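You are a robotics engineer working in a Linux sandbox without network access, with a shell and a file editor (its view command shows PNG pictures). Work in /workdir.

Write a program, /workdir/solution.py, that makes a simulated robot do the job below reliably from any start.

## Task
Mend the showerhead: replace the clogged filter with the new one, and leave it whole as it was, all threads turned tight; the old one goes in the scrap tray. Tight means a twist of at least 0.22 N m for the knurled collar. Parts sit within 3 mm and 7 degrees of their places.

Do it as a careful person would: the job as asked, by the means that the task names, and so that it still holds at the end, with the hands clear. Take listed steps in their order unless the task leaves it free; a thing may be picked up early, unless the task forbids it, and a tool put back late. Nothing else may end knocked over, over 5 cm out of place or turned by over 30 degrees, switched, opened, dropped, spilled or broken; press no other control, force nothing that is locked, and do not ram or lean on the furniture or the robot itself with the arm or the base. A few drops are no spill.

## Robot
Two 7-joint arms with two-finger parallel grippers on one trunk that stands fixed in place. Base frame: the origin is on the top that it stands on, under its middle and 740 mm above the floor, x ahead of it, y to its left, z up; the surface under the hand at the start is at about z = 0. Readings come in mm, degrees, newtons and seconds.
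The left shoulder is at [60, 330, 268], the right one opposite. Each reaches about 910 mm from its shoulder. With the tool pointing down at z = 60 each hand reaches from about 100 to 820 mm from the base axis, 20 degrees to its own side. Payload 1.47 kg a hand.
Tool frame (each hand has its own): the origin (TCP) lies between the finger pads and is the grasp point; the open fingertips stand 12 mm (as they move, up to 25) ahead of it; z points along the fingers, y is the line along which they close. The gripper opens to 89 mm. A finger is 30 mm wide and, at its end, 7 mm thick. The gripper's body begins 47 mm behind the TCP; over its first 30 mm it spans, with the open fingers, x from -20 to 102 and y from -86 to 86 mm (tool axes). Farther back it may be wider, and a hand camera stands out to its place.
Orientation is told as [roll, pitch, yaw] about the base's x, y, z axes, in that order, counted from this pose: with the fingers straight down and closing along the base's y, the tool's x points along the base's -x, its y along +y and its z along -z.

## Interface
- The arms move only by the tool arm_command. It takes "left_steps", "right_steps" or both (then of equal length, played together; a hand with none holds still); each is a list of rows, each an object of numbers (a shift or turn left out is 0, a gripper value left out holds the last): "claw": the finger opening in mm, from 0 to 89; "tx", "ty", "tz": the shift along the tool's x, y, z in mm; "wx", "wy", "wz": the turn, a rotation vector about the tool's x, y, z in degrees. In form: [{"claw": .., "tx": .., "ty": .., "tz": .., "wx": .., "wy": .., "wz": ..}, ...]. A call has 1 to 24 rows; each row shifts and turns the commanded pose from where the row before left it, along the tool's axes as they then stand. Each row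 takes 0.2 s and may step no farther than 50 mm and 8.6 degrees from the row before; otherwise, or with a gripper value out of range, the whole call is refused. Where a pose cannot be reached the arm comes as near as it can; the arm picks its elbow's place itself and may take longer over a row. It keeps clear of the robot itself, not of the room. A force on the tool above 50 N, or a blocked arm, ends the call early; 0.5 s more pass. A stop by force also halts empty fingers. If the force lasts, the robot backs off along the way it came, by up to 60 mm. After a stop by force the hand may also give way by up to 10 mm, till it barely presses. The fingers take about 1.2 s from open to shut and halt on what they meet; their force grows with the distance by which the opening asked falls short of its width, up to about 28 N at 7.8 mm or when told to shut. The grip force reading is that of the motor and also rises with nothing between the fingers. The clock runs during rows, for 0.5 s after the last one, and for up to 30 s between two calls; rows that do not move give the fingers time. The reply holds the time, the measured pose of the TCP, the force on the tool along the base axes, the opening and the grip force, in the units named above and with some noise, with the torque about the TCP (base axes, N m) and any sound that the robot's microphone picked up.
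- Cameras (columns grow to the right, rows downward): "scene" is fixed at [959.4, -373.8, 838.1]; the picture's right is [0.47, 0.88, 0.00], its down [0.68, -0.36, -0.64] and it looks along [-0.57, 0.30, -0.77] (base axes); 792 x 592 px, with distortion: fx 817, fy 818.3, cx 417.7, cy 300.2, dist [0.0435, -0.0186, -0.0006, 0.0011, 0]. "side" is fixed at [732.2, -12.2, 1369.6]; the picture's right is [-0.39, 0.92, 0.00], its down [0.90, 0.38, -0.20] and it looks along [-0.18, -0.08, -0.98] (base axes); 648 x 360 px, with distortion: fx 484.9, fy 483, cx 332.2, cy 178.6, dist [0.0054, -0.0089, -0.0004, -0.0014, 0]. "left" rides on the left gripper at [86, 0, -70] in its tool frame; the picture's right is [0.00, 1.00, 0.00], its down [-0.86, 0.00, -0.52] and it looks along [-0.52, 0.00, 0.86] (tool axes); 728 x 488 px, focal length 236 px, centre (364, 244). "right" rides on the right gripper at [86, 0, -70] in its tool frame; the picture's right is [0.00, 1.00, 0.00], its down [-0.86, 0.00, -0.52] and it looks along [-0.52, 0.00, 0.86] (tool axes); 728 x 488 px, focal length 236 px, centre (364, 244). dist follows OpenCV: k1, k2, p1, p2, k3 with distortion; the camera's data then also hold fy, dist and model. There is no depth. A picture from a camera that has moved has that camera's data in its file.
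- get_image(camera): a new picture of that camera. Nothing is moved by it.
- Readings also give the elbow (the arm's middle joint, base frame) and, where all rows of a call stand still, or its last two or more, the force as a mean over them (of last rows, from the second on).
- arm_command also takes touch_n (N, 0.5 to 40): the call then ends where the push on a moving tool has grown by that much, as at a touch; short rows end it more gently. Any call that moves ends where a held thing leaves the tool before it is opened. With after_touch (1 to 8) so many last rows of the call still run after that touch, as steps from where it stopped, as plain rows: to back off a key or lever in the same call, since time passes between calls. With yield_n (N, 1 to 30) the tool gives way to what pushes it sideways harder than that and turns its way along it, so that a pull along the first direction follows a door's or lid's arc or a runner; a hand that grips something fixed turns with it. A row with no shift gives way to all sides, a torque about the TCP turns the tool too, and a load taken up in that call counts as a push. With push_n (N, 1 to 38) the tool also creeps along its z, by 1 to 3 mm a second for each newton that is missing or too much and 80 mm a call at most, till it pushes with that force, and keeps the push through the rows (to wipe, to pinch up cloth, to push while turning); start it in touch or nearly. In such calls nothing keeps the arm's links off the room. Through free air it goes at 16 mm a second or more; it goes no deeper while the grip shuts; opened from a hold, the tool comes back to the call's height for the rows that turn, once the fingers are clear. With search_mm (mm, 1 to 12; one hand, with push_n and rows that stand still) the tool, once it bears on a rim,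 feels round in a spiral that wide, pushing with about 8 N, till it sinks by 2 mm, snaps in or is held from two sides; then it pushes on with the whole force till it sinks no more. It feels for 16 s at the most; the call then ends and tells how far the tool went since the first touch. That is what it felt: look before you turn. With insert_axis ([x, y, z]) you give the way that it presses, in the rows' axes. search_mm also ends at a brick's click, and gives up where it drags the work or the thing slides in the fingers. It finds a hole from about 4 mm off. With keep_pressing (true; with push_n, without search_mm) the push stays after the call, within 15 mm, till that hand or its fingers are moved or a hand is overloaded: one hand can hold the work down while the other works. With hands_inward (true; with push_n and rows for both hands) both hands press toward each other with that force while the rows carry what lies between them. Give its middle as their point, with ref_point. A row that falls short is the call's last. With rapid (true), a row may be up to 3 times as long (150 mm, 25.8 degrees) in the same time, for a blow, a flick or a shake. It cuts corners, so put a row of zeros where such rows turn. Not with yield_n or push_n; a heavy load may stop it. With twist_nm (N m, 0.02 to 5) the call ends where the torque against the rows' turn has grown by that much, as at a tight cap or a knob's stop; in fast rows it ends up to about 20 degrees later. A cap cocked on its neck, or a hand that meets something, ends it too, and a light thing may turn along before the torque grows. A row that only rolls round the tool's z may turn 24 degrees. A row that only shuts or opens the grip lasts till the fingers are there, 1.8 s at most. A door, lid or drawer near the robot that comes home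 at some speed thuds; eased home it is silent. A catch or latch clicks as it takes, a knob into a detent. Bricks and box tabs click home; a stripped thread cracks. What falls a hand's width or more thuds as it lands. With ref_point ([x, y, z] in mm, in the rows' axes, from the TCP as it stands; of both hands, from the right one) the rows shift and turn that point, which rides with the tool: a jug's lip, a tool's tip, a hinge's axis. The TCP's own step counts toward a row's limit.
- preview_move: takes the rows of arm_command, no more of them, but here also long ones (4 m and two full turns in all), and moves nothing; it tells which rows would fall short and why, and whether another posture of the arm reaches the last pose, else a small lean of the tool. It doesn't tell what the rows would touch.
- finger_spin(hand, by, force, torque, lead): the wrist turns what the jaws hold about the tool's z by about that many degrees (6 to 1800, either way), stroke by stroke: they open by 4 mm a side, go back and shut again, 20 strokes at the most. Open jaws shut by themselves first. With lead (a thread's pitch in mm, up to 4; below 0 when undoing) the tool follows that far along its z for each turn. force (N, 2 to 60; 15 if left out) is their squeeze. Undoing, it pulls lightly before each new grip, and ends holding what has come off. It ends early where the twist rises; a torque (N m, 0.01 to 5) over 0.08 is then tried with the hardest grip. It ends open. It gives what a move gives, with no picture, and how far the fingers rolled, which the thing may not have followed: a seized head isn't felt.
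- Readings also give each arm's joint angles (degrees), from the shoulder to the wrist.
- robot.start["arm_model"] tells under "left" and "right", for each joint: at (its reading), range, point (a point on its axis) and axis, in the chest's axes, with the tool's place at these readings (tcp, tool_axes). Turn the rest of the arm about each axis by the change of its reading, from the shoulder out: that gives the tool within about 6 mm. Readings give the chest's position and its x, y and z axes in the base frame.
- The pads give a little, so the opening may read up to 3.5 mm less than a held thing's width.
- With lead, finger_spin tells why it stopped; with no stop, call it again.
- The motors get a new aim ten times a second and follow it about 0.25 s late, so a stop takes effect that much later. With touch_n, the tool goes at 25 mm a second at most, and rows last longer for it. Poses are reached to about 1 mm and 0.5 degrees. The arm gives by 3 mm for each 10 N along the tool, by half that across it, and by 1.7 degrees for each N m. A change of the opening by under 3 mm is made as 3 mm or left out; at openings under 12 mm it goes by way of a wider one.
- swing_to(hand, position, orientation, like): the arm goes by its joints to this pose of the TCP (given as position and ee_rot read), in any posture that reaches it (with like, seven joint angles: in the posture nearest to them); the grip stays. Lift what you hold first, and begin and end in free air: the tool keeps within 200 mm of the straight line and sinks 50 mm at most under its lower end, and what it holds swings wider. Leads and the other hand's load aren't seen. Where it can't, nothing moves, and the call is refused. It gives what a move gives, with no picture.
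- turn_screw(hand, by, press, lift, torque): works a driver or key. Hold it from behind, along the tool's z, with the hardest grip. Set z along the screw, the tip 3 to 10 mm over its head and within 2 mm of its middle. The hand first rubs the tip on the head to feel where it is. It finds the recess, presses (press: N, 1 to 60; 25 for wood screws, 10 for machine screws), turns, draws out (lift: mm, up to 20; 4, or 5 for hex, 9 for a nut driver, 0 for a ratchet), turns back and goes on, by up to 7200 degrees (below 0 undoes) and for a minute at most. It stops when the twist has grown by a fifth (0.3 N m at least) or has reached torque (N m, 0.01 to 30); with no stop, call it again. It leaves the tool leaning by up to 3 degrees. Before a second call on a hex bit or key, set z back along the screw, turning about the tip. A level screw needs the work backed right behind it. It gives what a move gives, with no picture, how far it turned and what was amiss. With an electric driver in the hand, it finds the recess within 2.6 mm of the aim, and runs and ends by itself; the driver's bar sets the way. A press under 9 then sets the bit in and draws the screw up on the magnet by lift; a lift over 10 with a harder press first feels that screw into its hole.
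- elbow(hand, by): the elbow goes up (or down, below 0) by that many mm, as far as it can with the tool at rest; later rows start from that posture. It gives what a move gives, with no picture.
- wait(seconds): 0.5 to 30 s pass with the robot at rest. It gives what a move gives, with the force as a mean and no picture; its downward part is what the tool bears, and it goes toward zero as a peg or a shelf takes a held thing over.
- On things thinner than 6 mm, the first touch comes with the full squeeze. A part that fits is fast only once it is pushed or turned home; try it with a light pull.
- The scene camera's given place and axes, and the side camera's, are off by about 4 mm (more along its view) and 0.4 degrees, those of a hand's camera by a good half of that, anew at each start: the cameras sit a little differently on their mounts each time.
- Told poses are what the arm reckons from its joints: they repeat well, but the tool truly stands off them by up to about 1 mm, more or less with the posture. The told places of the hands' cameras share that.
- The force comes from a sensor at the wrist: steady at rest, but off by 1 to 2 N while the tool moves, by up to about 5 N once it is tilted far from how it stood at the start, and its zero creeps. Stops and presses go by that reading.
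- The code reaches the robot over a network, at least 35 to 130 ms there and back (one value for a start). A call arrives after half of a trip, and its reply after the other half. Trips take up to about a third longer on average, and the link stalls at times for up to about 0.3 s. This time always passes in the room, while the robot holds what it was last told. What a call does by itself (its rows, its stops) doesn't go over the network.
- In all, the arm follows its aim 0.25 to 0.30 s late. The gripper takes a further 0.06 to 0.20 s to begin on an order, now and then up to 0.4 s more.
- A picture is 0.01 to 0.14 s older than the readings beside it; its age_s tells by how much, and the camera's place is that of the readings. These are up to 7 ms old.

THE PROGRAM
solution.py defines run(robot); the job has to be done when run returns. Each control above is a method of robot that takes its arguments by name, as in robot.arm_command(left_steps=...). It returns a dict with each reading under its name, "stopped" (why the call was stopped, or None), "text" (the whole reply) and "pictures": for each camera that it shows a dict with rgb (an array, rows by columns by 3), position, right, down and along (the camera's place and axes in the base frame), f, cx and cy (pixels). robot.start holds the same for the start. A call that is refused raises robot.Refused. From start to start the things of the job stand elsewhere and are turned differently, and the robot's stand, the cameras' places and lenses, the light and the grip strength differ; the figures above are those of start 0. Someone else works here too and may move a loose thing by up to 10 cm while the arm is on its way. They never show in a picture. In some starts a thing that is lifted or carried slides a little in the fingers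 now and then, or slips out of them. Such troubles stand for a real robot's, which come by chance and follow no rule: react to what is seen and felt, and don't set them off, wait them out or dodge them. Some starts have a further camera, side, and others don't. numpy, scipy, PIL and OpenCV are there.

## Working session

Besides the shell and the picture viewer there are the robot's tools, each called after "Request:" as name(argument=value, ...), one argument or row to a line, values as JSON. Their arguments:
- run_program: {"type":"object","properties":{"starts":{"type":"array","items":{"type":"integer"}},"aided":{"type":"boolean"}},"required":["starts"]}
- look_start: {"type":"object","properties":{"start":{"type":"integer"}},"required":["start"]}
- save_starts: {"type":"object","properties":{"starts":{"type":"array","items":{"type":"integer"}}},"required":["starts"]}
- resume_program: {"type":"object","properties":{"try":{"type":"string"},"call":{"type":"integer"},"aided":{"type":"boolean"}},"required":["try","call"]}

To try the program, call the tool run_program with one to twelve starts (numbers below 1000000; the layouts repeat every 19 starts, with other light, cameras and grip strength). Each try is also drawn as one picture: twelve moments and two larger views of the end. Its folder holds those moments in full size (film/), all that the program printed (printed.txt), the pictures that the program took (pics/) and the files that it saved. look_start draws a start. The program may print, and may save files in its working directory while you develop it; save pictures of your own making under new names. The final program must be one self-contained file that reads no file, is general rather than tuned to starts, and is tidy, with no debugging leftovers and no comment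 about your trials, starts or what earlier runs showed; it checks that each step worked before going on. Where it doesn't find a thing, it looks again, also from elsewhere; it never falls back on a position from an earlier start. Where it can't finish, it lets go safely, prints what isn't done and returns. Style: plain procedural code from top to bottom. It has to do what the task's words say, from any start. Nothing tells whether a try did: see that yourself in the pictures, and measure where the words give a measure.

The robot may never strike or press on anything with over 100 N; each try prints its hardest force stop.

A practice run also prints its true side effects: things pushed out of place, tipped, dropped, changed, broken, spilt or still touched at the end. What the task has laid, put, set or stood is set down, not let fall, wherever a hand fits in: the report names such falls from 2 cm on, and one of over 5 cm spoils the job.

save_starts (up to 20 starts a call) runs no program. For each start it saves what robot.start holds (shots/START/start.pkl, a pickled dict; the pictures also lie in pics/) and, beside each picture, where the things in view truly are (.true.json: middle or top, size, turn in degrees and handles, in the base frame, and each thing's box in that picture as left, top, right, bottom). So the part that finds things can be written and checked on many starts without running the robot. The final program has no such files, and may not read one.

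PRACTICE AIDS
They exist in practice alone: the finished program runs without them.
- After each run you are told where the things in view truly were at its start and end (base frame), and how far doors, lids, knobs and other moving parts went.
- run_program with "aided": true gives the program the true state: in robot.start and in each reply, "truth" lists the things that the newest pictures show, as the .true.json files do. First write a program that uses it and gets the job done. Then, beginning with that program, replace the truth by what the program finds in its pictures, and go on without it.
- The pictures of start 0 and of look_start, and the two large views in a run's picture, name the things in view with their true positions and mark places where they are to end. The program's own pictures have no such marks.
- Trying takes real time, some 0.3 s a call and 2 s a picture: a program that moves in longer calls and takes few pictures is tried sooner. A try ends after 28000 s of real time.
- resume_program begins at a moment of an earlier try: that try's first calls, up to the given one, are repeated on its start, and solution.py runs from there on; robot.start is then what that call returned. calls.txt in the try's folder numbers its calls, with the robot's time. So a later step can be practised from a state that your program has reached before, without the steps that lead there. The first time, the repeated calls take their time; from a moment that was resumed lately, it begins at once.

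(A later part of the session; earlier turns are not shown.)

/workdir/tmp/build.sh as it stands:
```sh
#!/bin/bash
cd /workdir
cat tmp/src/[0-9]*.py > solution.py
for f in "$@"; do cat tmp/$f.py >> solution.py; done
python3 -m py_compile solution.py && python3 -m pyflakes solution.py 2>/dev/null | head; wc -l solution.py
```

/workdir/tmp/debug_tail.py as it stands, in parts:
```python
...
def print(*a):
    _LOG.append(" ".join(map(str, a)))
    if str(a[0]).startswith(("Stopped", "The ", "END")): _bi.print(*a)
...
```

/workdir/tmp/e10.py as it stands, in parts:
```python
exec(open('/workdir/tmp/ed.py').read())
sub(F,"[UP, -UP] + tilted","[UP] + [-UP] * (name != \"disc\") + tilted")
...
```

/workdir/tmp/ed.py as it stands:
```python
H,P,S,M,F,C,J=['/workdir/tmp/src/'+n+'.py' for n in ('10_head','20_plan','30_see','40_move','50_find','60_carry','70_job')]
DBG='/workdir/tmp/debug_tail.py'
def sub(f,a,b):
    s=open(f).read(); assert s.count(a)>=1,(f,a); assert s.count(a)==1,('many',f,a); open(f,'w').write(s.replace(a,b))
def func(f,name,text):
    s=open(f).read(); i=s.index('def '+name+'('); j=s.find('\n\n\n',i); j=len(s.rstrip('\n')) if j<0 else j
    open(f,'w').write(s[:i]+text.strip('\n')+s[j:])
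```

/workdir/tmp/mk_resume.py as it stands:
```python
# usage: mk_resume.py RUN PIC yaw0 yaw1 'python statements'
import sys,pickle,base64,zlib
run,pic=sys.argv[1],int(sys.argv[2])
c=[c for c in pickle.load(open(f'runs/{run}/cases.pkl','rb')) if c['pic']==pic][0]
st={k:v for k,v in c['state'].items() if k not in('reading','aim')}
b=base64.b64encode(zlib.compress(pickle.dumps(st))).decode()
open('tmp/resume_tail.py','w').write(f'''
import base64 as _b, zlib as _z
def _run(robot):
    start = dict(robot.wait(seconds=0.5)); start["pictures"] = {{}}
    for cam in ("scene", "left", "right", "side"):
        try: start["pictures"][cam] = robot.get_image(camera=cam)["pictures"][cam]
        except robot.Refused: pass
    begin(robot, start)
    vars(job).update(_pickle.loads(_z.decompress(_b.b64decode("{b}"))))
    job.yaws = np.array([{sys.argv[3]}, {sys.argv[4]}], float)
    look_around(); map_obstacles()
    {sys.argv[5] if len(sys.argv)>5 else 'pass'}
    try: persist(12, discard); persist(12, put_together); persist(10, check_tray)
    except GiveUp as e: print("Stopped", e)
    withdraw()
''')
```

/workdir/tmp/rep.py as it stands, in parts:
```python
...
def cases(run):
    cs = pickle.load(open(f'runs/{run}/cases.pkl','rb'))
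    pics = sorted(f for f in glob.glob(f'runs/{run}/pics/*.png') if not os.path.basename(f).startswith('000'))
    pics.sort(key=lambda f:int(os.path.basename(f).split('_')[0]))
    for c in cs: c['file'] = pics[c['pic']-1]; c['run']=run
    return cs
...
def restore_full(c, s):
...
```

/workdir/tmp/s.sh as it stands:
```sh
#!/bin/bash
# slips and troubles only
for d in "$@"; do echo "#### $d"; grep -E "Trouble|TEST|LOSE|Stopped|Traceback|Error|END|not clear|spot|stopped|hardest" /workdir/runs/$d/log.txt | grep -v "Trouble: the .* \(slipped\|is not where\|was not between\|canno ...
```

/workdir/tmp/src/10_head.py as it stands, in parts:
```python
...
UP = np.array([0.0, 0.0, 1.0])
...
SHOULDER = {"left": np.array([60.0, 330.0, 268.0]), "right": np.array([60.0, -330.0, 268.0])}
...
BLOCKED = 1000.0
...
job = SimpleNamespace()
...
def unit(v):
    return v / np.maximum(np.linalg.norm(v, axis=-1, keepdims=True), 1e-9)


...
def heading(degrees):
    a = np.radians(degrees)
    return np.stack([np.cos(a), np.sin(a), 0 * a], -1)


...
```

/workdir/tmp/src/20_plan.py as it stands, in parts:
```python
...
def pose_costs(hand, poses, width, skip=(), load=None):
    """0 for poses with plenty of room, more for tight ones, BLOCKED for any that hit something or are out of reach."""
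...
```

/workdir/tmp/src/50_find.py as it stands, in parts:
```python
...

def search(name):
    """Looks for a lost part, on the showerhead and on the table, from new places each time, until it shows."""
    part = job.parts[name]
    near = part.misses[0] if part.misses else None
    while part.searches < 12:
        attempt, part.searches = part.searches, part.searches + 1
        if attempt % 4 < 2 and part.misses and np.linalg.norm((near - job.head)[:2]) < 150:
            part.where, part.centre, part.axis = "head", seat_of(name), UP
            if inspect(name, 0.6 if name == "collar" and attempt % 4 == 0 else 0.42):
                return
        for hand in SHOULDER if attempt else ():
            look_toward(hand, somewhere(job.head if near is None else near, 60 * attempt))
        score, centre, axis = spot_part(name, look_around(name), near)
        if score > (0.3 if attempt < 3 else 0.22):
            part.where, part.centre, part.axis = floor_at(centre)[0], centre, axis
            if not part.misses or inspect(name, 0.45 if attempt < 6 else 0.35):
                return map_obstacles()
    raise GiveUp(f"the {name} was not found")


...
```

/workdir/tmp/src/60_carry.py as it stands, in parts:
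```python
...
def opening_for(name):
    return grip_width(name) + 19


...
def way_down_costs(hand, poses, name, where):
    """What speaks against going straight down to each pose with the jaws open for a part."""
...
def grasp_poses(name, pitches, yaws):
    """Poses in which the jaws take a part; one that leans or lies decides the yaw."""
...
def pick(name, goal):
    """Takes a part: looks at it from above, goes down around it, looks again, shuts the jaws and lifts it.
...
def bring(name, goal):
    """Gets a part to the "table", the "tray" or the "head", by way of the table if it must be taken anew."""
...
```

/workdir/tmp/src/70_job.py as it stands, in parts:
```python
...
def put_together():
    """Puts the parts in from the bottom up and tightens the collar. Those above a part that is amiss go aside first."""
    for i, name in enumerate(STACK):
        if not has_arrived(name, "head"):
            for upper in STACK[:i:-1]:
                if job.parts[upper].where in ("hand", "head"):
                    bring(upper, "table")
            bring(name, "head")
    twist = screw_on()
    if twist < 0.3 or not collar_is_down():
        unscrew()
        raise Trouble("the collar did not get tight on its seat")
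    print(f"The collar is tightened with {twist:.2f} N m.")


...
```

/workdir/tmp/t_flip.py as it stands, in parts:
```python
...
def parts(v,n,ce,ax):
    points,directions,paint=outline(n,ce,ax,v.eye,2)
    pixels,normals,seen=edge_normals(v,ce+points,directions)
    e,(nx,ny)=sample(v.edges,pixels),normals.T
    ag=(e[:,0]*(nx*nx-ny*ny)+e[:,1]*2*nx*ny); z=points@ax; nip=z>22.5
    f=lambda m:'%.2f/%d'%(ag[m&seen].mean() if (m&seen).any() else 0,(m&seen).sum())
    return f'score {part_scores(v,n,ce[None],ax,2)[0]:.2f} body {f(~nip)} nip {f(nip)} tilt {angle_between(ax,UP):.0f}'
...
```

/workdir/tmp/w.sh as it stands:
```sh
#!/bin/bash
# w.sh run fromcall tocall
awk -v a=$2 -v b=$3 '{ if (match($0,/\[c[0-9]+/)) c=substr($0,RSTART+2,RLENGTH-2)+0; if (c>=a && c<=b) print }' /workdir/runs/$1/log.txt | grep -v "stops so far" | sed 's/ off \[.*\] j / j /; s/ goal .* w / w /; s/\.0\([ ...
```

View /workdir/tmp/o.png

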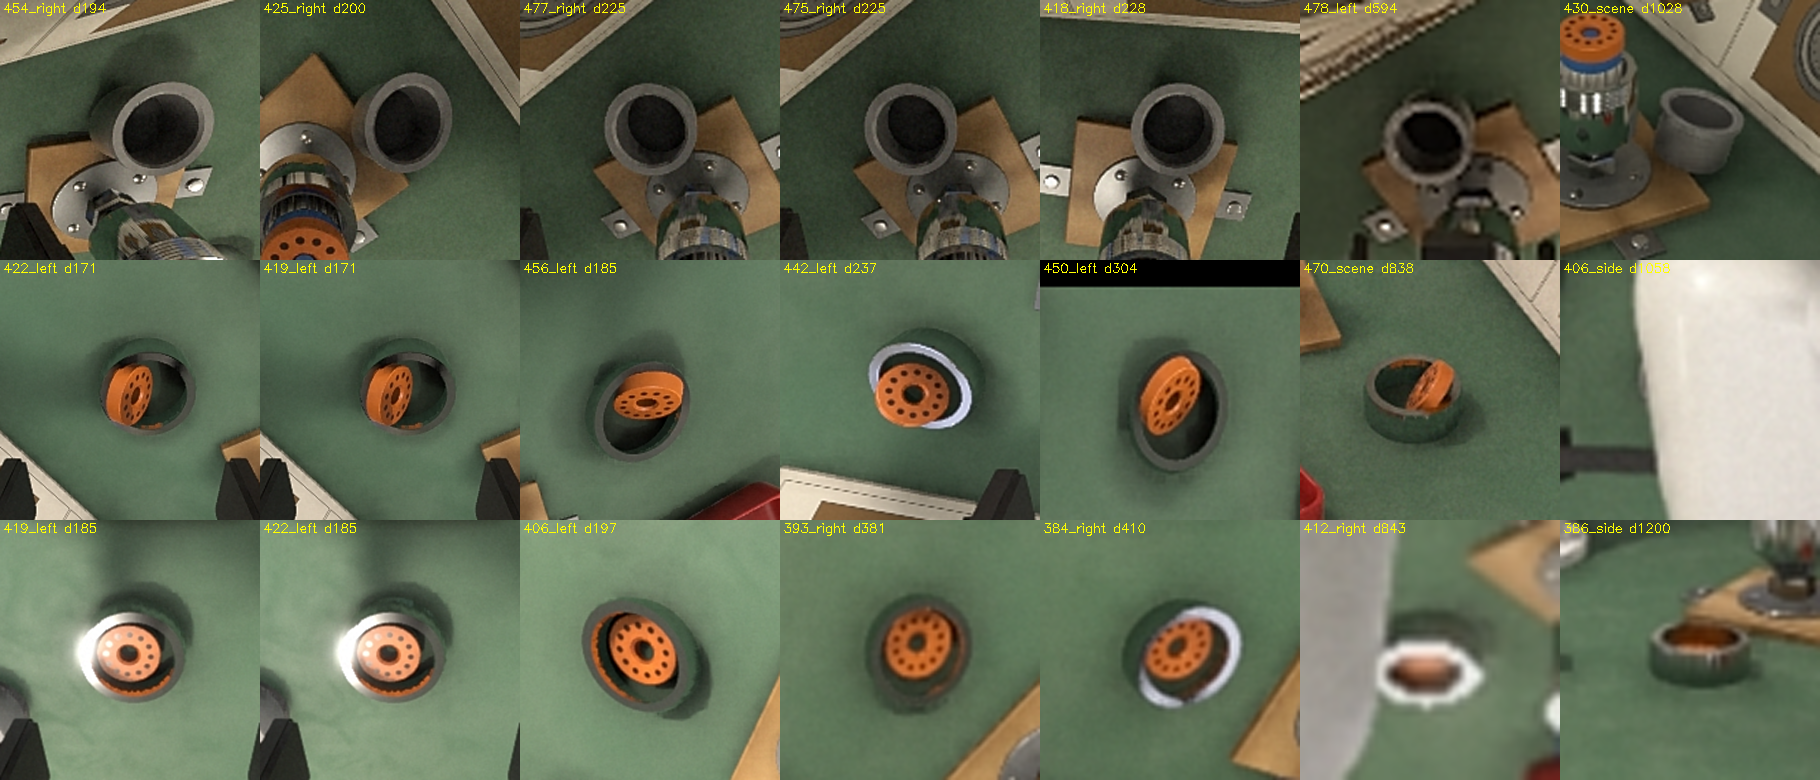

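```bash
cd /workdir; tmp/build.sh; cat tmp/dev.py | head -30; cat > tmp/t_38.py <<'E'
exec(open('/workdir/tmp/rep.py').read())
cs=cases('038_start38')
c=[c for c in cs if c['subject']=='face' and c['state']['parts']['face'].where=='table'][-1]
print([ (c['pic'],c['subject']) for c in cs][-22:])
restore_full(c,38)
job.yaws=np.array([160,280.]); job.doubt=0
p=job.parts['face']; p.where='table'; p.centre=np.array([406.8,-10.7,15.2]); p.axis=-UP; p.by_ends=False
print(job.head, job.leaflet, job.wall)
for hand in SHOULDER:
  for off in (0,6,10):
    for pitch in (0,8,-8,15,-15,30,-30,45,-40,55):
        poses=grasp_poses('face',pitch,np.arange(0,360,5.))
        away=unit((p.centre-job.head)*[1,1,0]); h=heading(poses[:,5])
        poses[:,:3]+=off*h*np.sign(h@away)[:,None]
        a=pose_costs(hand,poses,opening_for('face'),('face','table'))
        w=way_down_costs(hand,poses,'face','table')
        if a.min()<BLOCKED: print(hand,off,pitch,'pose ok',poses[a<BLOCKED,5].astype(int).tolist(),'way',poses[w<BLOCKED,5].astype(int).tolist())
E
python3 tmp/t_38.py
```

```text
1688 solution.py
import sys,os,glob,json,pickle,time,re
sys.path.insert(0,'/workdir/tmp')
exec(''.join(open(f).read() for f in sorted(glob.glob('/workdir/tmp/src/[0-9]*.py'))))
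import geo
def truth_of(s):
    T={}
    for f in glob.glob(f'shots/{s}/pics/*.true.json'):
        for x in json.load(open(f))['things']: T[x['name']]=x
    return T
def draw(im,view,name,centre,axis,col=(0,0,255),sc=1):
    p,_,_=outline(name,centre,axis,view.eye,1.5)
    uv,ok=in_sight(view,centre+p)
    for (u,v),o in zip((uv+.5)*sc-.5,ok):
        if o and 0<=v<im.shape[0]-1 and 0<=u<im.shape[1]-1: im[int(round(v)),int(round(u))]=col
def crop(view,name,centre,axis,txt='',half=60,sc=3):
    im=cv2.resize(np.clip(view.rgb[:,:,::-1]*1.2,0,255).astype(np.uint8),None,fx=sc,fy=sc,interpolation=cv2.INTER_CUBIC)
    draw(im,view,name,centre,axis,sc=sc)
    u,v=(project(view,centre)[0]*sc).astype(int); h=half*sc
    im=cv2.copyMakeBorder(im,h,h,h,h,0); u=min(max(u,0),im.shape[1]-2*h); v=min(max(v,0),im.shape[0]-2*h)
    im=im[v:v+2*h,u:u+2*h].copy(); cv2.putText(im,txt,(3,12),0,.42,(0,255,255),1); return im
def sheet(ims,cols,out):
    while len(ims)%cols: ims.append(np.zeros_like(ims[0]))
    cv2.imwrite(out,np.vstack([np.hstack(ims[i:i+cols]) for i in range(0,len(ims),cols)]))
[(38, 'disc'), (39, 'new filter'), (40, 'disc'), (45, 'disc'), (46, 'disc'), (47, 'disc'), (48, 'disc'), (49, 'new filter'), (50, 'disc'), (51, 'face'), (52, 'face'), (53, 'face'), (58, 'face'), (63, 'face'), (68, 'face'), (81, 'face'), (86, 'face'), (99, 'face'), (104, 'face'), (109, 'face'), (114, 'face'), (119, 'face')]Traceback (most recent call last):
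  File "/workdir/tmp/t_38.py", line 5, in <module>
    restore_full(c,38)
    ~~~~~~~~~~~~^^^^^^
  File "<string>", line 21, in restore_full
  File "/workdir/tmp/geo.py", line 9, in load
    def load(s): return pickle.load(open(f'shots/{s}/start.pkl','rb'))
                                    ~~~~^^^^^^^^^^^^^^^^^^^^^^^^^^^^^
FileNotFoundError: [Errno 2] No such file or directory: 'shots/38/start.pkl'
```

```bash
cd /workdir; sed -i 's/restore_full(c,38)/restore_full(c,0)/; /^print(\[ (c/d' tmp/t_38.py; python3 tmp/t_38.py
```

```text
[400.33553036 -75.51070688   0.        ] [282.5  120.     6.25] [-4.36330928e-03  9.99990481e-01  0.00000000e+00  4.19454952e+02]
```

```bash
cd /workdir; python3 - <<'E'
exec(open('/workdir/tmp/ed.py').read())
sub(F,'''def search(name):''','''def uncover(name):
    """Puts elsewhere a loose part that lies near where a lost one was missed: it may hide it, or be in the way."""
    misses = np.array(job.parts[name].misses)[:, :2]
    for other, part in job.parts.items():
        if part.where == "table" and np.linalg.norm(misses - part.centre[:2], axis=1).min() < 80:
            job.spoiled.append(part.centre)
            pick(other, "table")
            return bring(other, "table")


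def search(name):''')
sub(F,'''        for hand in SHOULDER if attempt else ():
''','''        if attempt % 3 == 2 and part.misses:
            uncover(name)
        for hand in SHOULDER if attempt else ():
''')
sub(C,'''    part = job.parts[name]
    for _ in range(5):
        if part.where == "lost":''','''    part = job.parts[name]
    for other in set(map(held_by, SHOULDER)) - {None, name}:
        bring(other, "table")
    for _ in range(5):
        if part.where == "lost":''')
sub(J,'''if job.parts[upper].where in ("hand", "head"):''','''if job.parts[upper].where == "head":''')
E
cat tmp/debug_tail.py | head -70; grep -n "" runs/038_start42/calls.txt | sed -n '1,3p;300,330p' | cut -c1-150; tmp/w.sh 038_start42 258 278
```

```text
# ================================================================ development logging only
import time as _time, builtins as _bi
_LOG = []
def print(*a):
    _LOG.append(" ".join(map(str, a)))
    if str(a[0]).startswith(("Stopped", "The ", "END")): _bi.print(*a)
_NAMES = {"collar": "knurled collar", "face": "spray face", "disc": "diffuser disc", "old filter": "clogged filter", "new filter": "new filter"}
_D = SimpleNamespace(truth=[], pics=0, calls=0, score=0, t=0)
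def _true(name):
    for t in _D.truth:
        if t["name"] == _NAMES[name]: return t
def _tt(name):
    t = _true(name)
    return "" if t is None else f"TRUE {t['centre']} tilt {t['tilt']} yaw {t['yaw']}"
def _f(v, n=1): return np.round(np.asarray(v, float), n).tolist()
class _Robot:
    def __init__(self, robot): self._r = robot; self.start = robot.start; self.Refused = robot.Refused
    def __getattr__(self, name):
        def call(**k):
            r = getattr(self._r, name)(**k); _D.calls += 1; _D.t = r.get("t", _D.t)
            if name == "get_image": _D.pics += 1; _D.truth = r.get("truth", [])
            if name == "preview_move" and "every row" not in r["text"]: print("      preview:", r["text"][:300].replace("\n", " "))
            ex = {k: v for k, v in r.items() if not k.startswith(("left_", "right_", "chest", "text", "truth", "pictures", "stopped", "t")) and "allow" not in k and "stops so far" not in k}
            if ex and name not in ("preview_move", "elbow") and "as much as was asked" not in str(ex): print("      extra:", name, str(ex)[:300])
            return r
        return call
def _wrap(fn, before=None, after=None):
    old = globals()[fn]
    def new(*a, **k):
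        if before: before(*a, **k)
        r = old(*a, **k)
        if after: after(r, *a, **k)
        return r
    new.__name__ = fn; globals()[fn] = new
def _tag(): return f"[c{_D.calls} p{_D.pics} t{_D.t:.0f}]"
def _bf(r, *a, **k): _D.scores = getattr(_D, "scores", []) + [round(float(r[0]), 2)]
_wrap("best_fit", after=_bf)
def _sc():
    s, _D.scores = getattr(_D, "scores", []), []
    return s
def _s0(*a, **k): _sc()
def _sight(r, name, hand, reach, least=0):
    p = job.parts[name]; print("   sight", _tag(), name, hand, _sc(), p.where, _f(p.centre), _f(p.axis, 2), _tt(name))
_wrap("sight", _s0, _sight)
_wrap("lose", lambda name, why: print("   LOSE", _tag(), name, why, _sc(), _f(job.parts[name].centre), _tt(name)))
def _cg0(name, view): _sc(); _D.prev = job.parts[name].centre.copy(), job.parts[name].axis.copy()
def _cg(r, name, view):
    p = job.parts[name]; print("   grip ", _tag(), name, _sc(), "in hand", _f(p.centre), round(upright_pitch(p.axis), 1), "change", _f(p.centre - _D.prev[0]), "->", _f(part_pose(name)[0]), _tt(name))
_wrap("check_grip", _cg0, _cg)
_wrap("persist", lambda n, step, *a: print("==", _tag(), step.__name__, [x for x in a if isinstance(x, str)], "cpu", round(_time.process_time())))
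_wrap("travel", after=lambda r, hand, goal, then=None: print("   travel", _tag(), hand, _f(goal, 0), "off", _f(tool_pose(hand) - job.aim[hand]), "j", _f(job.reading[hand + "_joint angles"], 0), "elb", round(np.linalg.norm(job.reading[hand + "_elbow"] - arm_model(hand, job.aim[hand][None])[0][0, 0, :3]))))
_wrap("make_way", after=lambda r, hand, path: print("   make_way", hand, _f(job.aim[hand], 0), "j", _f(job.reading[hand + "_joint angles"], 0), "elb", job.reading[hand + "_elbow"]))
_wrap("choose_hand", after=lambda r: print("   hand", job.hand, job.yaws, _f(job.view_yaws)))
_wrap("survey", after=lambda r, s: print("   head", _f(job.head), "tray", _f(job.tray), "leaflet", None if job.leaflet is None else _f(job.leaflet), job.cameras))
_wrap("calibrate", _s0, lambda r: print("   head", _f(job.head), "error", _f(job.mount[job.hand][0], 2), _sc(), _tt("face")))
_wrap("spot_part", after=lambda r, name, v, near: print("   spot", _tag(), name, round(float(r[0]), 2), r[1] is not None and (_f(r[1]), _f(r[2], 2))))
def _mv(r, hand, *c, **k):
    if k.get("touch_n") or (k.get("twist_nm") and r):
        n = held_by(hand)
        print("      move", _tag(), r, _f(tool_pose(hand)), "goal", _f(c[-1]), "F", job.reading[hand + "_wrist_force"], "T", job.reading[hand + "_torque"], "w", job.reading[hand + "_width"], _f(part_pose(n)[0]) if n else "")
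_wrap("move", after=_mv)
import pickle as _pickle, copy as _copy
_D.cases = []
def _case(r, hand, subject):
    state = {k: _copy.deepcopy(getattr(job, k, None)) for k in ("parts", "head", "tray", "leaflet", "mount", "aim", "collar_height", "hand")}
    state["reading"] = {k: v for k, v in job.reading.items() if k.startswith(("left_", "right_"))}
    _D.cases.append(dict(pic=_D.pics, hand=hand, subject=subject, state=state, truth=_D.truth))
_wrap("close_look", after=_case)
1:1 4.3 s elbow
2:2 4.8 s preview_move
3:3 10.0 s arm_command
300:300 534.6 s arm_command
301:301 535.5 s preview_move
302:302 537.7 s arm_command
303:303 537.8 s get_image
304:304 538.2 s get_image
305:305 538.4 s get_image
306:306 538.7 s get_image
307:307 543.2 s arm_command
308:308 544.0 s preview_move
309:309 545.2 s preview_move
310:310 548.2 s arm_command
311:311 548.2 s preview_move
312:312 553.4 s arm_command
313:313 555.0 s arm_command
314:314 556.1 s wait
315:315 556.1 s get_image
316:316 560.0 s arm_command
317:317 561.0 s preview_move
318:318 563.2 s arm_command
319:319 564.3 s wait
320:320 564.3 s get_image
321:321 566.5 s preview_move
322:322 570.3 s arm_command
323:323 571.1 s preview_move
324:324 572.9 s arm_command
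325:325 572.9 s get_image
326:326 573.3 s get_image
327:327 573.6 s get_image
328:328 573.9 s get_image
329:329 577.9 s arm_command
330:330 578.5 s preview_move
move [c259 p45 t482] False [285,-176.3,24.8,-0.1,0,-240.3] w 53.9 
sight [c261 p46 t483] disc left [0.95] table [284.7,-175.8,4.4] [-0,-0,1] TRUE [285,-176,5] tilt 0 yaw -87.0
TEST SLIP [c266 p46 t491] disc [254,-76,171] pitch 0 w 0.0
LOSE [c268 p46 t496] disc slipped out of the fingers [] [253.9,-76.2,171.4] TRUE [285,-176,5] tilt 0 yaw -87.0
Trouble: the disc slipped out of the fingers.
travel [c271 p46 t499] left [225,50,153,0,0,120] j [69,-23,-9,152,-5,50,3] elb 19
LOSE [c273 p47 t500] disc is not where it was expected [0.09,0.22] [224.9,50.1,101.5] TRUE [305,-75,17] tilt 57 yaw 110.0
spot [c277 p51 t500] disc 0.23 ([269,23,28],[1,0,0])
```

```bash
cd /workdir; grep -n "def uncover" -A9 tmp/src/50_find.py; grep -n "uncover(name)" -B2 -A2 tmp/src/50_find.py | tail -6; grep -n "set(map(held_by" -B2 -A3 tmp/src/60_carry.py; grep -n 'parts\[upper\].where' tmp/src/70_job.py; tmp/w.sh 038_start46 232 250; ls runs | tail -3
```

```text
157:def uncover(name):
158-    """Puts elsewhere a loose part that lies near where a lost one was missed: it may hide it, or be in the way."""
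159-    misses = np.array(job.parts[name].misses)[:, :2]
160-    for other, part in job.parts.items():
161-        if part.where == "table" and np.linalg.norm(misses - part.centre[:2], axis=1).min() < 80:
162-            job.spoiled.append(part.centre)
163-            pick(other, "table")
164-            return bring(other, "table")
165-
166-
--
176-                return
177-        if attempt % 3 == 2 and part.misses:
178:            uncover(name)
179-        for hand in SHOULDER if attempt else ():
180-            look_toward(hand, somewhere(job.head if near is None else near, 60 * attempt))
270-    """Gets a part to the "table", the "tray" or the "head", by way of the table if it must be taken anew."""
271-    part = job.parts[name]
272:    for other in set(map(held_by, SHOULDER)) - {None, name}:
273-        bring(other, "table")
274-    for _ in range(5):
275-        if part.where == "lost":
109:                if job.parts[upper].where == "head":
move [c233 p40 t442] False [281.7,-56.9,25.3,0,-0.2,129.7] w 53.6 
sight [c235 p41 t443] disc left [0.95] table [281.6,-57.7,4.5] [0.01,-0.01,1] TRUE [281,-58,5] tilt 0 yaw 81.0
extra: arm_command {'heard': 'thud'}
TEST SLIP [c240 p41 t453] disc [190,-68,149] pitch 0 w 0.0
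LOSE [c242 p41 t457] disc slipped out of the fingers [] [189.7,-67.7,148.9] TRUE [281,-58,5] tilt 0 yaw 81.0
Trouble: the disc slipped out of the fingers.
travel [c245 p41 t461] left [75,-100,153,0,0,120] j [128,-2,-39,132,-2,50,30] elb 8
LOSE [c247 p42 t462] disc is not where it was expected [0.09,0.16] [75,-100.2,101.5] TRUE [197,-104,5] tilt 180 yaw -64.0
038_start47
038_start49
038_start52
```

```bash
cd /workdir; python3 tmp/mk_resume.py 038_start46 41 70 160 'p=job.parts["disc"]; p.where,p.centre,p.axis,p.misses,p.searches="lost",np.array([189.7,-67.7,148.9]),UP,[np.array([189.7,-67.7,148.9])],0'; tmp/build.sh debug_tail resume_tail
```

```text
1806 solution.py
```

Request:
resume_program(
  try="038_start46",
  call=242,
  aided=true,
)

```text
start 46: the program ran to its end; ended at 874 s after 235 calls; force stops 0; side effects: none; picture: runs/039_start46/film.png
truly, at the start (base frame, mm): new filter middle [216.0, -322.0, 30.0], turned 167.0 degrees; spray face middle [75.0, -100.0, 96.0], turned 90.0 degrees; knurled collar middle [75.0, -100.0, 79.0], turned 90.0 degrees; scrap tray top [196.0, 97.0, 4.0], turned 86.0 degrees
truly, at the end (base frame, mm): spray face middle [75.0, -100.0, 96.0], turned 84.0 degrees; knurled collar middle [75.0, -100.0, 79.0], turned -129.0 degrees; clogged filter middle [196.0, 101.0, 34.0], turned 90.0 degrees; scrap tray top [196.0, 97.0, 4.0], turned 86.0 degrees; scrap tray middle [196.0, 97.0, 14.0], turned 86.0 degrees
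The collar is tightened with 0.52 N m.
END [c235 p61 t874] cpu 80
```

```bash
cd /workdir; tmp/s.sh 039_start46; python3 tmp/mk_resume.py 038_start42 46 60 180 'p=job.parts["disc"]; p.where,p.centre,p.axis,p.misses,p.searches="lost",np.array([253.9,-76.2,171.4]),UP,[np.array([253.9,-76.2,171.4])],0'; tmp/build.sh debug_tail resume_tail
```

```text
#### 039_start46
LOSE [c14] disc absent [0.08,0.16] [75,-100.2,101.5] TRUE [197,-104,5] tilt 180
spot [c18] disc 0.4 ([209,-100,18],[-0.92,-0.38,0])
LOSE [c27] disc cannot be taken where it seems to be [] [199.5,-106.1,9.7] TRUE [197,-104,5] tilt 180
LOSE [c32] disc absent [0.08,0.19] [75,-100.2,101.5] TRUE [197,-104,5] tilt 180
spot [c43] disc 0.33 ([197,-91,18],[-0.71,-0.71,0])
LOSE [c57] disc cannot be taken where it seems to be [] [205.3,-93.7,18] TRUE [197,-104,5] tilt 180
spot [c92] disc 0.29 ([197,-108,4.5],[0,0,1])
spot [c100] disc 0.33 ([196,-108,4.5],[0,0,1])
END [c235] cpu 80
1806 solution.py
```

Request:
resume_program(
  try="038_start42",
  call=268,
  aided=true,
)

```text
start 42: the program ran to its end; ended at 797 s after 186 calls; force stops 0; side effects: none; picture: runs/040_start42/film.png
truly, at the start (base frame, mm): new filter middle [191.0, 242.0, 30.0], turned -161.0 degrees; spray face middle [225.0, 50.0, 96.0], turned -90.0 degrees; knurled collar middle [225.0, 50.0, 79.0], turned -90.0 degrees; scrap tray top [156.0, -106.0, 4.0], turned -72.0 degrees; leaflet middle [488.0, 51.0, 133.0], turned -86.0 degrees; scrap tray middle [156.0, -106.0, 14.0], turned -72.0 degrees; tape measure middle [595.0, -230.0, 33.0], turned -3.0 degrees
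truly, at the end (base frame, mm): spray face middle [226.0, 50.0, 96.0], turned -88.0 degrees; knurled collar middle [225.0, 50.0, 79.0], turned 102.0 degrees; clogged filter middle [159.0, -106.0, 34.0], turned -90.0 degrees; scrap tray top [156.0, -106.0, 4.0], turned -72.0 degrees; leaflet middle [488.0, 51.0, 133.0], turned -86.0 degrees; tape measure middle [595.0, -230.0, 33.0], turned -3.0 degrees
truly, parts that move: small spray bottle trigger turns from 0 (shut) to 20 (open) degrees: -0 at the start, -0 to -0 on the way, -0 at the end
The collar is tightened with 0.73 N m.
END [c186 p47 t797] cpu 51
```

```bash
cd /workdir; tmp/s.sh 040_start42; tmp/build.sh debug_tail slip_tail
```

```text
#### 040_start42
LOSE [c14] disc absent [0.09,0.22] [224.9,50.1,101.5] TRUE [305,-75,17] tilt 57
spot [c18] disc 0.25 ([269,25,28],[1,0,0])
LOSE [c23] disc absent [0.07,0.2] [224.9,50.1,101.5] TRUE [305,-75,17] tilt 57
spot [c31] disc 0.29 ([182,59,28],[-1,0,0])
spot [c63] disc 0.63 ([300,-73,4.5],[0,0,1])
END [c186] cpu 51
1814 solution.py
```

Request:
run_program(
  starts=[48,50,51,53,54,55,56,58,59,60,62,63],
  aided=true,
)

```text
start 48: the program ran to its end; ended at 823 s after 436 calls; force stops 0; side effects: none; picture: runs/041_start48/film.png
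truly, at the start (base frame, mm): new filter middle [194.0, -194.0, 30.0], turned -49.0 degrees; spray face middle [400.0, -75.0, 96.0], turned 0.0 degrees; knurled collar middle [400.0, -75.0, 79.0], turned 0.0 degrees; scrap tray top [649.0, -135.0, 4.0], turned -5.0 degrees; leaflet middle [347.0, 99.0, 133.0], turned -2.0 degrees; scrap tray middle [649.0, -135.0, 14.0], turned -5.0 degrees
truly, at the end (base frame, mm): spray face middle [400.0, -76.0, 96.0], turned 123.0 degrees; knurled collar middle [400.0, -75.0, 79.0], turned 102.0 degrees; clogged filter middle [647.0, -138.0, 34.0], turned 0.0 degrees; scrap tray top [649.0, -135.0, 4.0], turned -5.0 degrees; leaflet middle [347.0, 100.0, 133.0], turned -1.0 degrees; scrap tray middle [649.0, -135.0, 14.0], turned -5.0 degrees; tape measure middle [681.0, 295.0, 33.0], turned 87.0 degrees
truly, parts that move: small spray bottle trigger turns from 0 (shut) to 20 (open) degrees: -0 at the start, -0 to -0 on the way, -0 at the end
The collar is tightened with 0.49 N m.
The new filter is in, the showerhead is whole and tight, and the clogged filter is in the scrap tray.
END [c436 p78 t823] cpu 160

start 50: the program ran to its end; ended at 610 s after 312 calls; force stops 0; side effects: none; picture: runs/041_start50/film.png
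truly, at the start (base frame, mm): new filter middle [367.0, 342.0, 30.0], turned -140.0 degrees; spray face middle [301.0, 194.0, 96.0], turned -135.0 degrees; knurled collar middle [301.0, 194.0, 79.0], turned -135.0 degrees; scrap tray top [132.0, 78.0, 4.0], turned -137.0 degrees; leaflet middle [485.0, 61.0, 133.0], turned -140.0 degrees; scrap tray middle [132.0, 78.0, 14.0], turned -137.0 degrees; tape measure middle [364.0, -265.0, 33.0], turned -48.0 degrees
truly, at the end (base frame, mm): spray face middle [301.0, 195.0, 96.0], turned -135.0 degrees; knurled collar middle [301.0, 194.0, 79.0], turned -27.0 degrees; clogged filter middle [135.0, 77.0, 34.0], turned -135.0 degrees; scrap tray top [132.0, 78.0, 4.0], turned -137.0 degrees; leaflet middle [485.0, 61.0, 133.0], turned -140.0 degrees; tape measure middle [364.0, -265.0, 33.0], turned -48.0 degrees
truly, parts that move: small spray bottle trigger turns from 0 (shut) to 20 (open) degrees: -0 at the start, -0 to -0 on the way, -0 at the end
The collar is tightened with 0.58 N m.
The new filter is in, the showerhead is whole and tight, and the clogged filter is in the scrap tray.
END [c312 p55 t610] cpu 100

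start 51: the program ran to its end; ended at 666 s after 361 calls; force stops 0; side effects: none; picture: runs/041_start51/film.png
truly, at the start (base frame, mm): new filter middle [167.0, -162.0, 30.0], turned -67.0 degrees; spray face middle [500.0, -75.0, 96.0], turned 0.0 degrees; knurled collar middle [500.0, -75.0, 79.0], turned 0.0 degrees; scrap tray top [751.0, -78.0, 4.0], turned 20.0 degrees; leaflet middle [457.0, 165.0, 133.0], turned 13.0 degrees
truly, at the end (base frame, mm): spray face middle [500.0, -75.0, 96.0], turned 1.0 degrees; knurled collar middle [500.0, -75.0, 79.0], turned 111.0 degrees; clogged filter middle [754.0, -77.0, 34.0], turned -1.0 degrees; scrap tray top [751.0, -78.0, 4.0], turned 20.0 degrees; leaflet middle [457.0, 165.0, 133.0], turned 13.0 degrees; tape measure middle [781.0, 295.0, 33.0], turned 87.0 degrees; scrap tray middle [751.0, -78.0, 14.0], turned 20.0 degrees; small spray bottle trigger middle [1011.0, 345.0, 180.0], turned to -0.0 degrees (shut 0.0, open 20.0)
truly, parts that move: small spray bottle trigger turns from 0 (shut) to 20 (open) degrees: -0 at the start, -0 to -0 on the way, -0 at the end
The collar is tightened with 0.43 N m.
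The new filter is in, the showerhead is whole and tight, and the clogged filter is in the scrap tray.
END [c361 p63 t666] cpu 111

start 53: the program ran to its end; ended at 979 s after 526 calls; force stops 1, the hardest at 59 N; side effects: none; picture: runs/041_start53/film.png
truly, at the start (base frame, mm): new filter middle [94.0, -16.0, 30.0], turned 52.0 degrees; spray face middle [275.0, -250.0, 96.0], turned -90.0 degrees; knurled collar middle [275.0, -250.0, 79.0], turned -90.0 degrees; scrap tray top [237.0, -547.0, 4.0], turned -103.0 degrees; scrap tray middle [237.0, -547.0, 14.0], turned -103.0 degrees; leaflet middle [573.0, -241.0, 133.0], turned -91.0 degrees; tape measure middle [645.0, -530.0, 33.0], turned -3.0 degrees; small spray bottle trigger middle [695.0, -761.0, 180.0], turned to -0.0 degrees (shut 0.0, open 20.0)
truly, at the end (base frame, mm): spray face middle [276.0, -250.0, 96.0], turned 61.0 degrees; knurled collar middle [275.0, -250.0, 79.0], turned -106.0 degrees; clogged filter middle [246.0, -585.0, 21.0], turned 22.0 degrees; scrap tray top [237.0, -549.0, 4.0], turned -104.0 degrees; leaflet middle [573.0, -241.0, 133.0], turned -91.0 degrees
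truly, parts that move: small spray bottle trigger turns from 0 (shut) to 20 (open) degrees: -0 at the start, -0 to -0 on the way, -0 at the end
The collar is tightened with 0.45 N m.
The new filter is in, the showerhead is whole and tight, and the clogged filter is in the scrap tray.
END [c526 p74 t979] cpu 150

start 54: the program ran to its end; ended at 705 s after 366 calls; force stops 0; side effects: none; picture: runs/041_start54/film.png
truly, at the start (base frame, mm): new filter middle [355.0, -132.0, 30.0], turned -26.0 degrees; spray face middle [550.0, -25.0, 96.0], turned 0.0 degrees; knurled collar middle [550.0, -25.0, 79.0], turned 0.0 degrees; scrap tray top [820.0, 81.0, 4.0], turned 8.0 degrees; leaflet middle [475.0, 190.0, 133.0], turned 17.0 degrees
truly, at the end (base frame, mm): spray face middle [550.0, -26.0, 96.0], turned 0.0 degrees; knurled collar middle [550.0, -25.0, 79.0], turned -25.0 degrees; clogged filter middle [822.0, 80.0, 34.0], turned 20.0 degrees; scrap tray top [820.0, 81.0, 4.0], turned 8.0 degrees; leaflet middle [475.0, 190.0, 133.0], turned 17.0 degrees
The collar is tightened with 0.41 N m.
The new filter is in, the showerhead is whole and tight, and the clogged filter is in the scrap tray.
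END [c366 p68 t705] cpu 120

start 55: the program ran to its end; ended at 803 s after 442 calls; force stops 0; side effects: none; picture: runs/041_start55/film.png
truly, at the start (base frame, mm): new filter middle [26.0, 92.0, 30.0], turned 103.0 degrees; spray face middle [175.0, 150.0, 96.0], turned -90.0 degrees; knurled collar middle [175.0, 150.0, 79.0], turned -90.0 degrees; scrap tray top [143.0, -60.0, 4.0], turned -72.0 degrees; leaflet middle [495.0, 202.0, 133.0], turned -83.0 degrees; tape measure middle [545.0, -130.0, 33.0], turned -3.0 degrees; scrap tray middle [143.0, -60.0, 14.0], turned -72.0 degrees
truly, at the end (base frame, mm): spray face middle [175.0, 150.0, 96.0], turned 83.0 degrees; knurled collar middle [175.0, 150.0, 79.0], turned -46.0 degrees; clogged filter middle [147.0, -63.0, 34.0], turned -90.0 degrees; scrap tray top [142.0, -60.0, 4.0], turned -72.0 degrees; scrap tray middle [142.0, -60.0, 14.0], turned -72.0 degrees; leaflet middle [495.0, 202.0, 133.0], turned -83.0 degrees; tape measure middle [545.0, -130.0, 33.0], turned -3.0 degrees
truly, parts that move: small spray bottle trigger turns from 0 (shut) to 20 (open) degrees: -0 at the start, -0 to -0 on the way, -0 at the end
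The collar is tightened with 0.44 N m.
The new filter is in, the showerhead is whole and tight, and the clogged filter is in the scrap tray.
END [c442 p77 t803] cpu 169

start 56: the program ran to its end; ended at 595 s after 330 calls; force stops 0; side effects: none; picture: runs/041_start56/film.png
truly, at the start (base frame, mm): new filter middle [366.0, -291.0, 30.0], turned 143.0 degrees; spray face middle [400.0, -75.0, 96.0], turned 0.0 degrees; knurled collar middle [400.0, -75.0, 79.0], turned 0.0 degrees; scrap tray top [697.0, 47.0, 4.0], turned -12.0 degrees; leaflet middle [376.0, 107.0, 133.0], turned 0.0 degrees
truly, at the end (base frame, mm): new filter middle [144.0, -4.0, 17.0], turned 94.0 degrees; diffuser disc middle [256.0, -75.0, 5.0], turned -1.0 degrees; spray face middle [377.0, -195.0, 15.0], turned -1.0 degrees; knurled collar middle [496.0, -171.0, 10.0], turned 116.0 degrees; clogged filter middle [700.0, 48.0, 34.0], turned 0.0 degrees; scrap tray top [697.0, 47.0, 4.0], turned -12.0 degrees; leaflet middle [376.0, 108.0, 133.0], turned 0.0 degrees; scrap tray middle [697.0, 47.0, 14.0], turned -12.0 degrees
truly, parts that move: small spray bottle trigger turns from 0 (shut) to 20 (open) degrees: -0 at the start, -0 to -0 on the way, -0 at the end
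Stopped: the new filter was not found. Not done: putting the showerhead together with the new filter; getting the clogged filter into the scrap tray.
END [c330 p99 t594] cpu 193

start 58: the program ran to its end; ended at 847 s after 441 calls; force stops 0; side effects: none; picture: runs/041_start58/film.png
truly, at the start (base frame, mm): new filter middle [209.0, -17.0, 30.0], turned 151.0 degrees; spray face middle [275.0, -250.0, 96.0], turned -90.0 degrees; knurled collar middle [275.0, -250.0, 79.0], turned -90.0 degrees; scrap tray top [257.0, -485.0, 4.0], turned -116.0 degrees; scrap tray middle [257.0, -485.0, 14.0], turned -116.0 degrees; leaflet middle [527.0, -234.0, 133.0], turned -87.0 degrees; tape measure middle [645.0, -530.0, 33.0], turned -3.0 degrees; small spray bottle trigger middle [695.0, -761.0, 180.0], turned to -0.0 degrees (shut 0.0, open 20.0)
truly, at the end (base frame, mm): spray face middle [275.0, -250.0, 96.0], turned -130.0 degrees; knurled collar middle [275.0, -250.0, 79.0], turned 18.0 degrees; clogged filter middle [266.0, -464.0, 34.0], turned -90.0 degrees; scrap tray top [257.0, -485.0, 4.0], turned -116.0 degrees; leaflet middle [527.0, -234.0, 133.0], turned -87.0 degrees
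truly, parts that move: small spray bottle trigger turns from 0 (shut) to 20 (open) degrees: -0 at the start, -0 to -0 on the way, -0 at the end
The collar is tightened with 0.64 N m.
The new filter is in, the showerhead is whole and tight, and the clogged filter is in the scrap tray.
END [c441 p80 t847] cpu 177

start 59: the program ran to its end; ended at 1000 s after 547 calls; force stops 0; side effects: shower collar on the floor; picture: runs/041_start59/film.png
truly, at the start (base frame, mm): new filter middle [378.0, -42.0, 30.0], turned 43.0 degrees; spray face middle [500.0, -75.0, 96.0], turned 0.0 degrees; knurled collar middle [500.0, -75.0, 79.0], turned 0.0 degrees; scrap tray top [705.0, -99.0, 4.0], turned 22.0 degrees; leaflet middle [508.0, 167.0, 133.0], turned 7.0 degrees
truly, at the end (base frame, mm): spray face middle [500.0, -75.0, 96.0], turned 0.0 degrees; clogged filter middle [704.0, -99.0, 34.0], turned 0.0 degrees; scrap tray top [705.0, -99.0, 4.0], turned 22.0 degrees; leaflet middle [508.0, 167.0, 133.0], turned 7.0 degrees; scrap tray middle [705.0, -99.0, 14.0], turned 22.0 degrees; tape measure middle [781.0, 295.0, 33.0], turned 87.0 degrees
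truly, parts that move: small spray bottle trigger turns from 0 (shut) to 20 (open) degrees: -0 at the start, -0 to -0 on the way, -0 at the end
Stopped: the collar was not found. Not done: putting the showerhead together with the new filter; getting the clogged filter into the scrap tray.
END [c547 p152 t1000] cpu 306

start 60: the program ran to its end; ended at 611 s after 329 calls; force stops 0; side effects: none; picture: runs/041_start60/film.png
truly, at the start (base frame, mm): new filter middle [134.0, -16.0, 30.0], turned 70.0 degrees; spray face middle [225.0, 100.0, 96.0], turned -90.0 degrees; knurled collar middle [225.0, 100.0, 79.0], turned -90.0 degrees; scrap tray top [191.0, -160.0, 4.0], turned -115.0 degrees; leaflet middle [507.0, 205.0, 133.0], turned -97.0 degrees; tape measure middle [595.0, -180.0, 33.0], turned -3.0 degrees; scrap tray middle [191.0, -160.0, 14.0], turned -115.0 degrees
truly, at the end (base frame, mm): spray face middle [225.0, 101.0, 96.0], turned -90.0 degrees; knurled collar middle [225.0, 100.0, 79.0], turned 14.0 degrees; clogged filter middle [191.0, -157.0, 34.0], turned -90.0 degrees; scrap tray top [191.0, -160.0, 4.0], turned -115.0 degrees; leaflet middle [507.0, 205.0, 133.0], turned -97.0 degrees; scrap tray middle [191.0, -160.0, 14.0], turned -115.0 degrees; tape measure middle [595.0, -180.0, 33.0], turned -3.0 degrees
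The collar is tightened with 0.46 N m.
The new filter is in, the showerhead is whole and tight, and the clogged filter is in the scrap tray.
END [c329 p59 t611] cpu 109

start 62: the program ran to its end; ended at 652 s after 346 calls; force stops 0; side effects: none; picture: runs/041_start62/film.png
truly, at the start (base frame, mm): new filter middle [147.0, 178.0, 30.0], turned -47.0 degrees; spray face middle [225.0, -100.0, 96.0], turned -90.0 degrees; knurled collar middle [225.0, -100.0, 79.0], turned -90.0 degrees; scrap tray top [254.0, -310.0, 4.0], turned -88.0 degrees; leaflet middle [548.0, -103.0, 133.0], turned -82.0 degrees; scrap tray middle [254.0, -310.0, 14.0], turned -88.0 degrees; tape measure middle [595.0, -380.0, 33.0], turned -3.0 degrees
truly, at the end (base frame, mm): spray face middle [225.0, -101.0, 96.0], turned -143.0 degrees; knurled collar middle [225.0, -100.0, 79.0], turned 142.0 degrees; clogged filter middle [256.0, -313.0, 34.0], turned -49.0 degrees; scrap tray top [254.0, -310.0, 4.0], turned -88.0 degrees; leaflet middle [548.0, -103.0, 133.0], turned -82.0 degrees; tape measure middle [595.0, -380.0, 33.0], turned -3.0 degrees; scrap tray middle [254.0, -310.0, 14.0], turned -88.0 degrees
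The collar is tightened with 0.55 N m.
The new filter is in, the showerhead is whole and tight, and the clogged filter is in the scrap tray.
END [c346 p58 t652] cpu 102

start 63: the program ran to its end; ended at 971 s after 528 calls; force stops 0; side effects: none; picture: runs/041_start63/film.png
truly, at the start (base frame, mm): new filter middle [221.0, 326.0, 30.0], turned -173.0 degrees; spray face middle [175.0, 0.0, 96.0], turned -90.0 degrees; knurled collar middle [175.0, 0.0, 79.0], turned -90.0 degrees; scrap tray top [91.0, -195.0, 4.0], turned -107.0 degrees; leaflet middle [463.0, 129.0, 133.0], turned -75.0 degrees; tape measure middle [545.0, -280.0, 33.0], turned -3.0 degrees; scrap tray middle [91.0, -195.0, 14.0], turned -107.0 degrees
truly, at the end (base frame, mm): spray face middle [175.0, 1.0, 96.0], turned -32.0 degrees; knurled collar middle [175.0, 0.0, 79.0], turned 13.0 degrees; clogged filter middle [91.0, -197.0, 34.0], turned -51.0 degrees; scrap tray top [91.0, -195.0, 4.0], turned -107.0 degrees; leaflet middle [463.0, 129.0, 133.0], turned -75.0 degrees; tape measure middle [545.0, -280.0, 33.0], turned -3.0 degrees; scrap tray middle [91.0, -195.0, 14.0], turned -107.0 degrees
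truly, parts that move: small spray bottle trigger turns from 0 (shut) to 20 (open) degrees: -0 at the start, -0 to -0 on the way, -0 at the end
The collar is tightened with 0.61 N m.
The new filter is in, the showerhead is whole and tight, and the clogged filter is in the scrap tray.
END [c528 p109 t971] cpu 228
```

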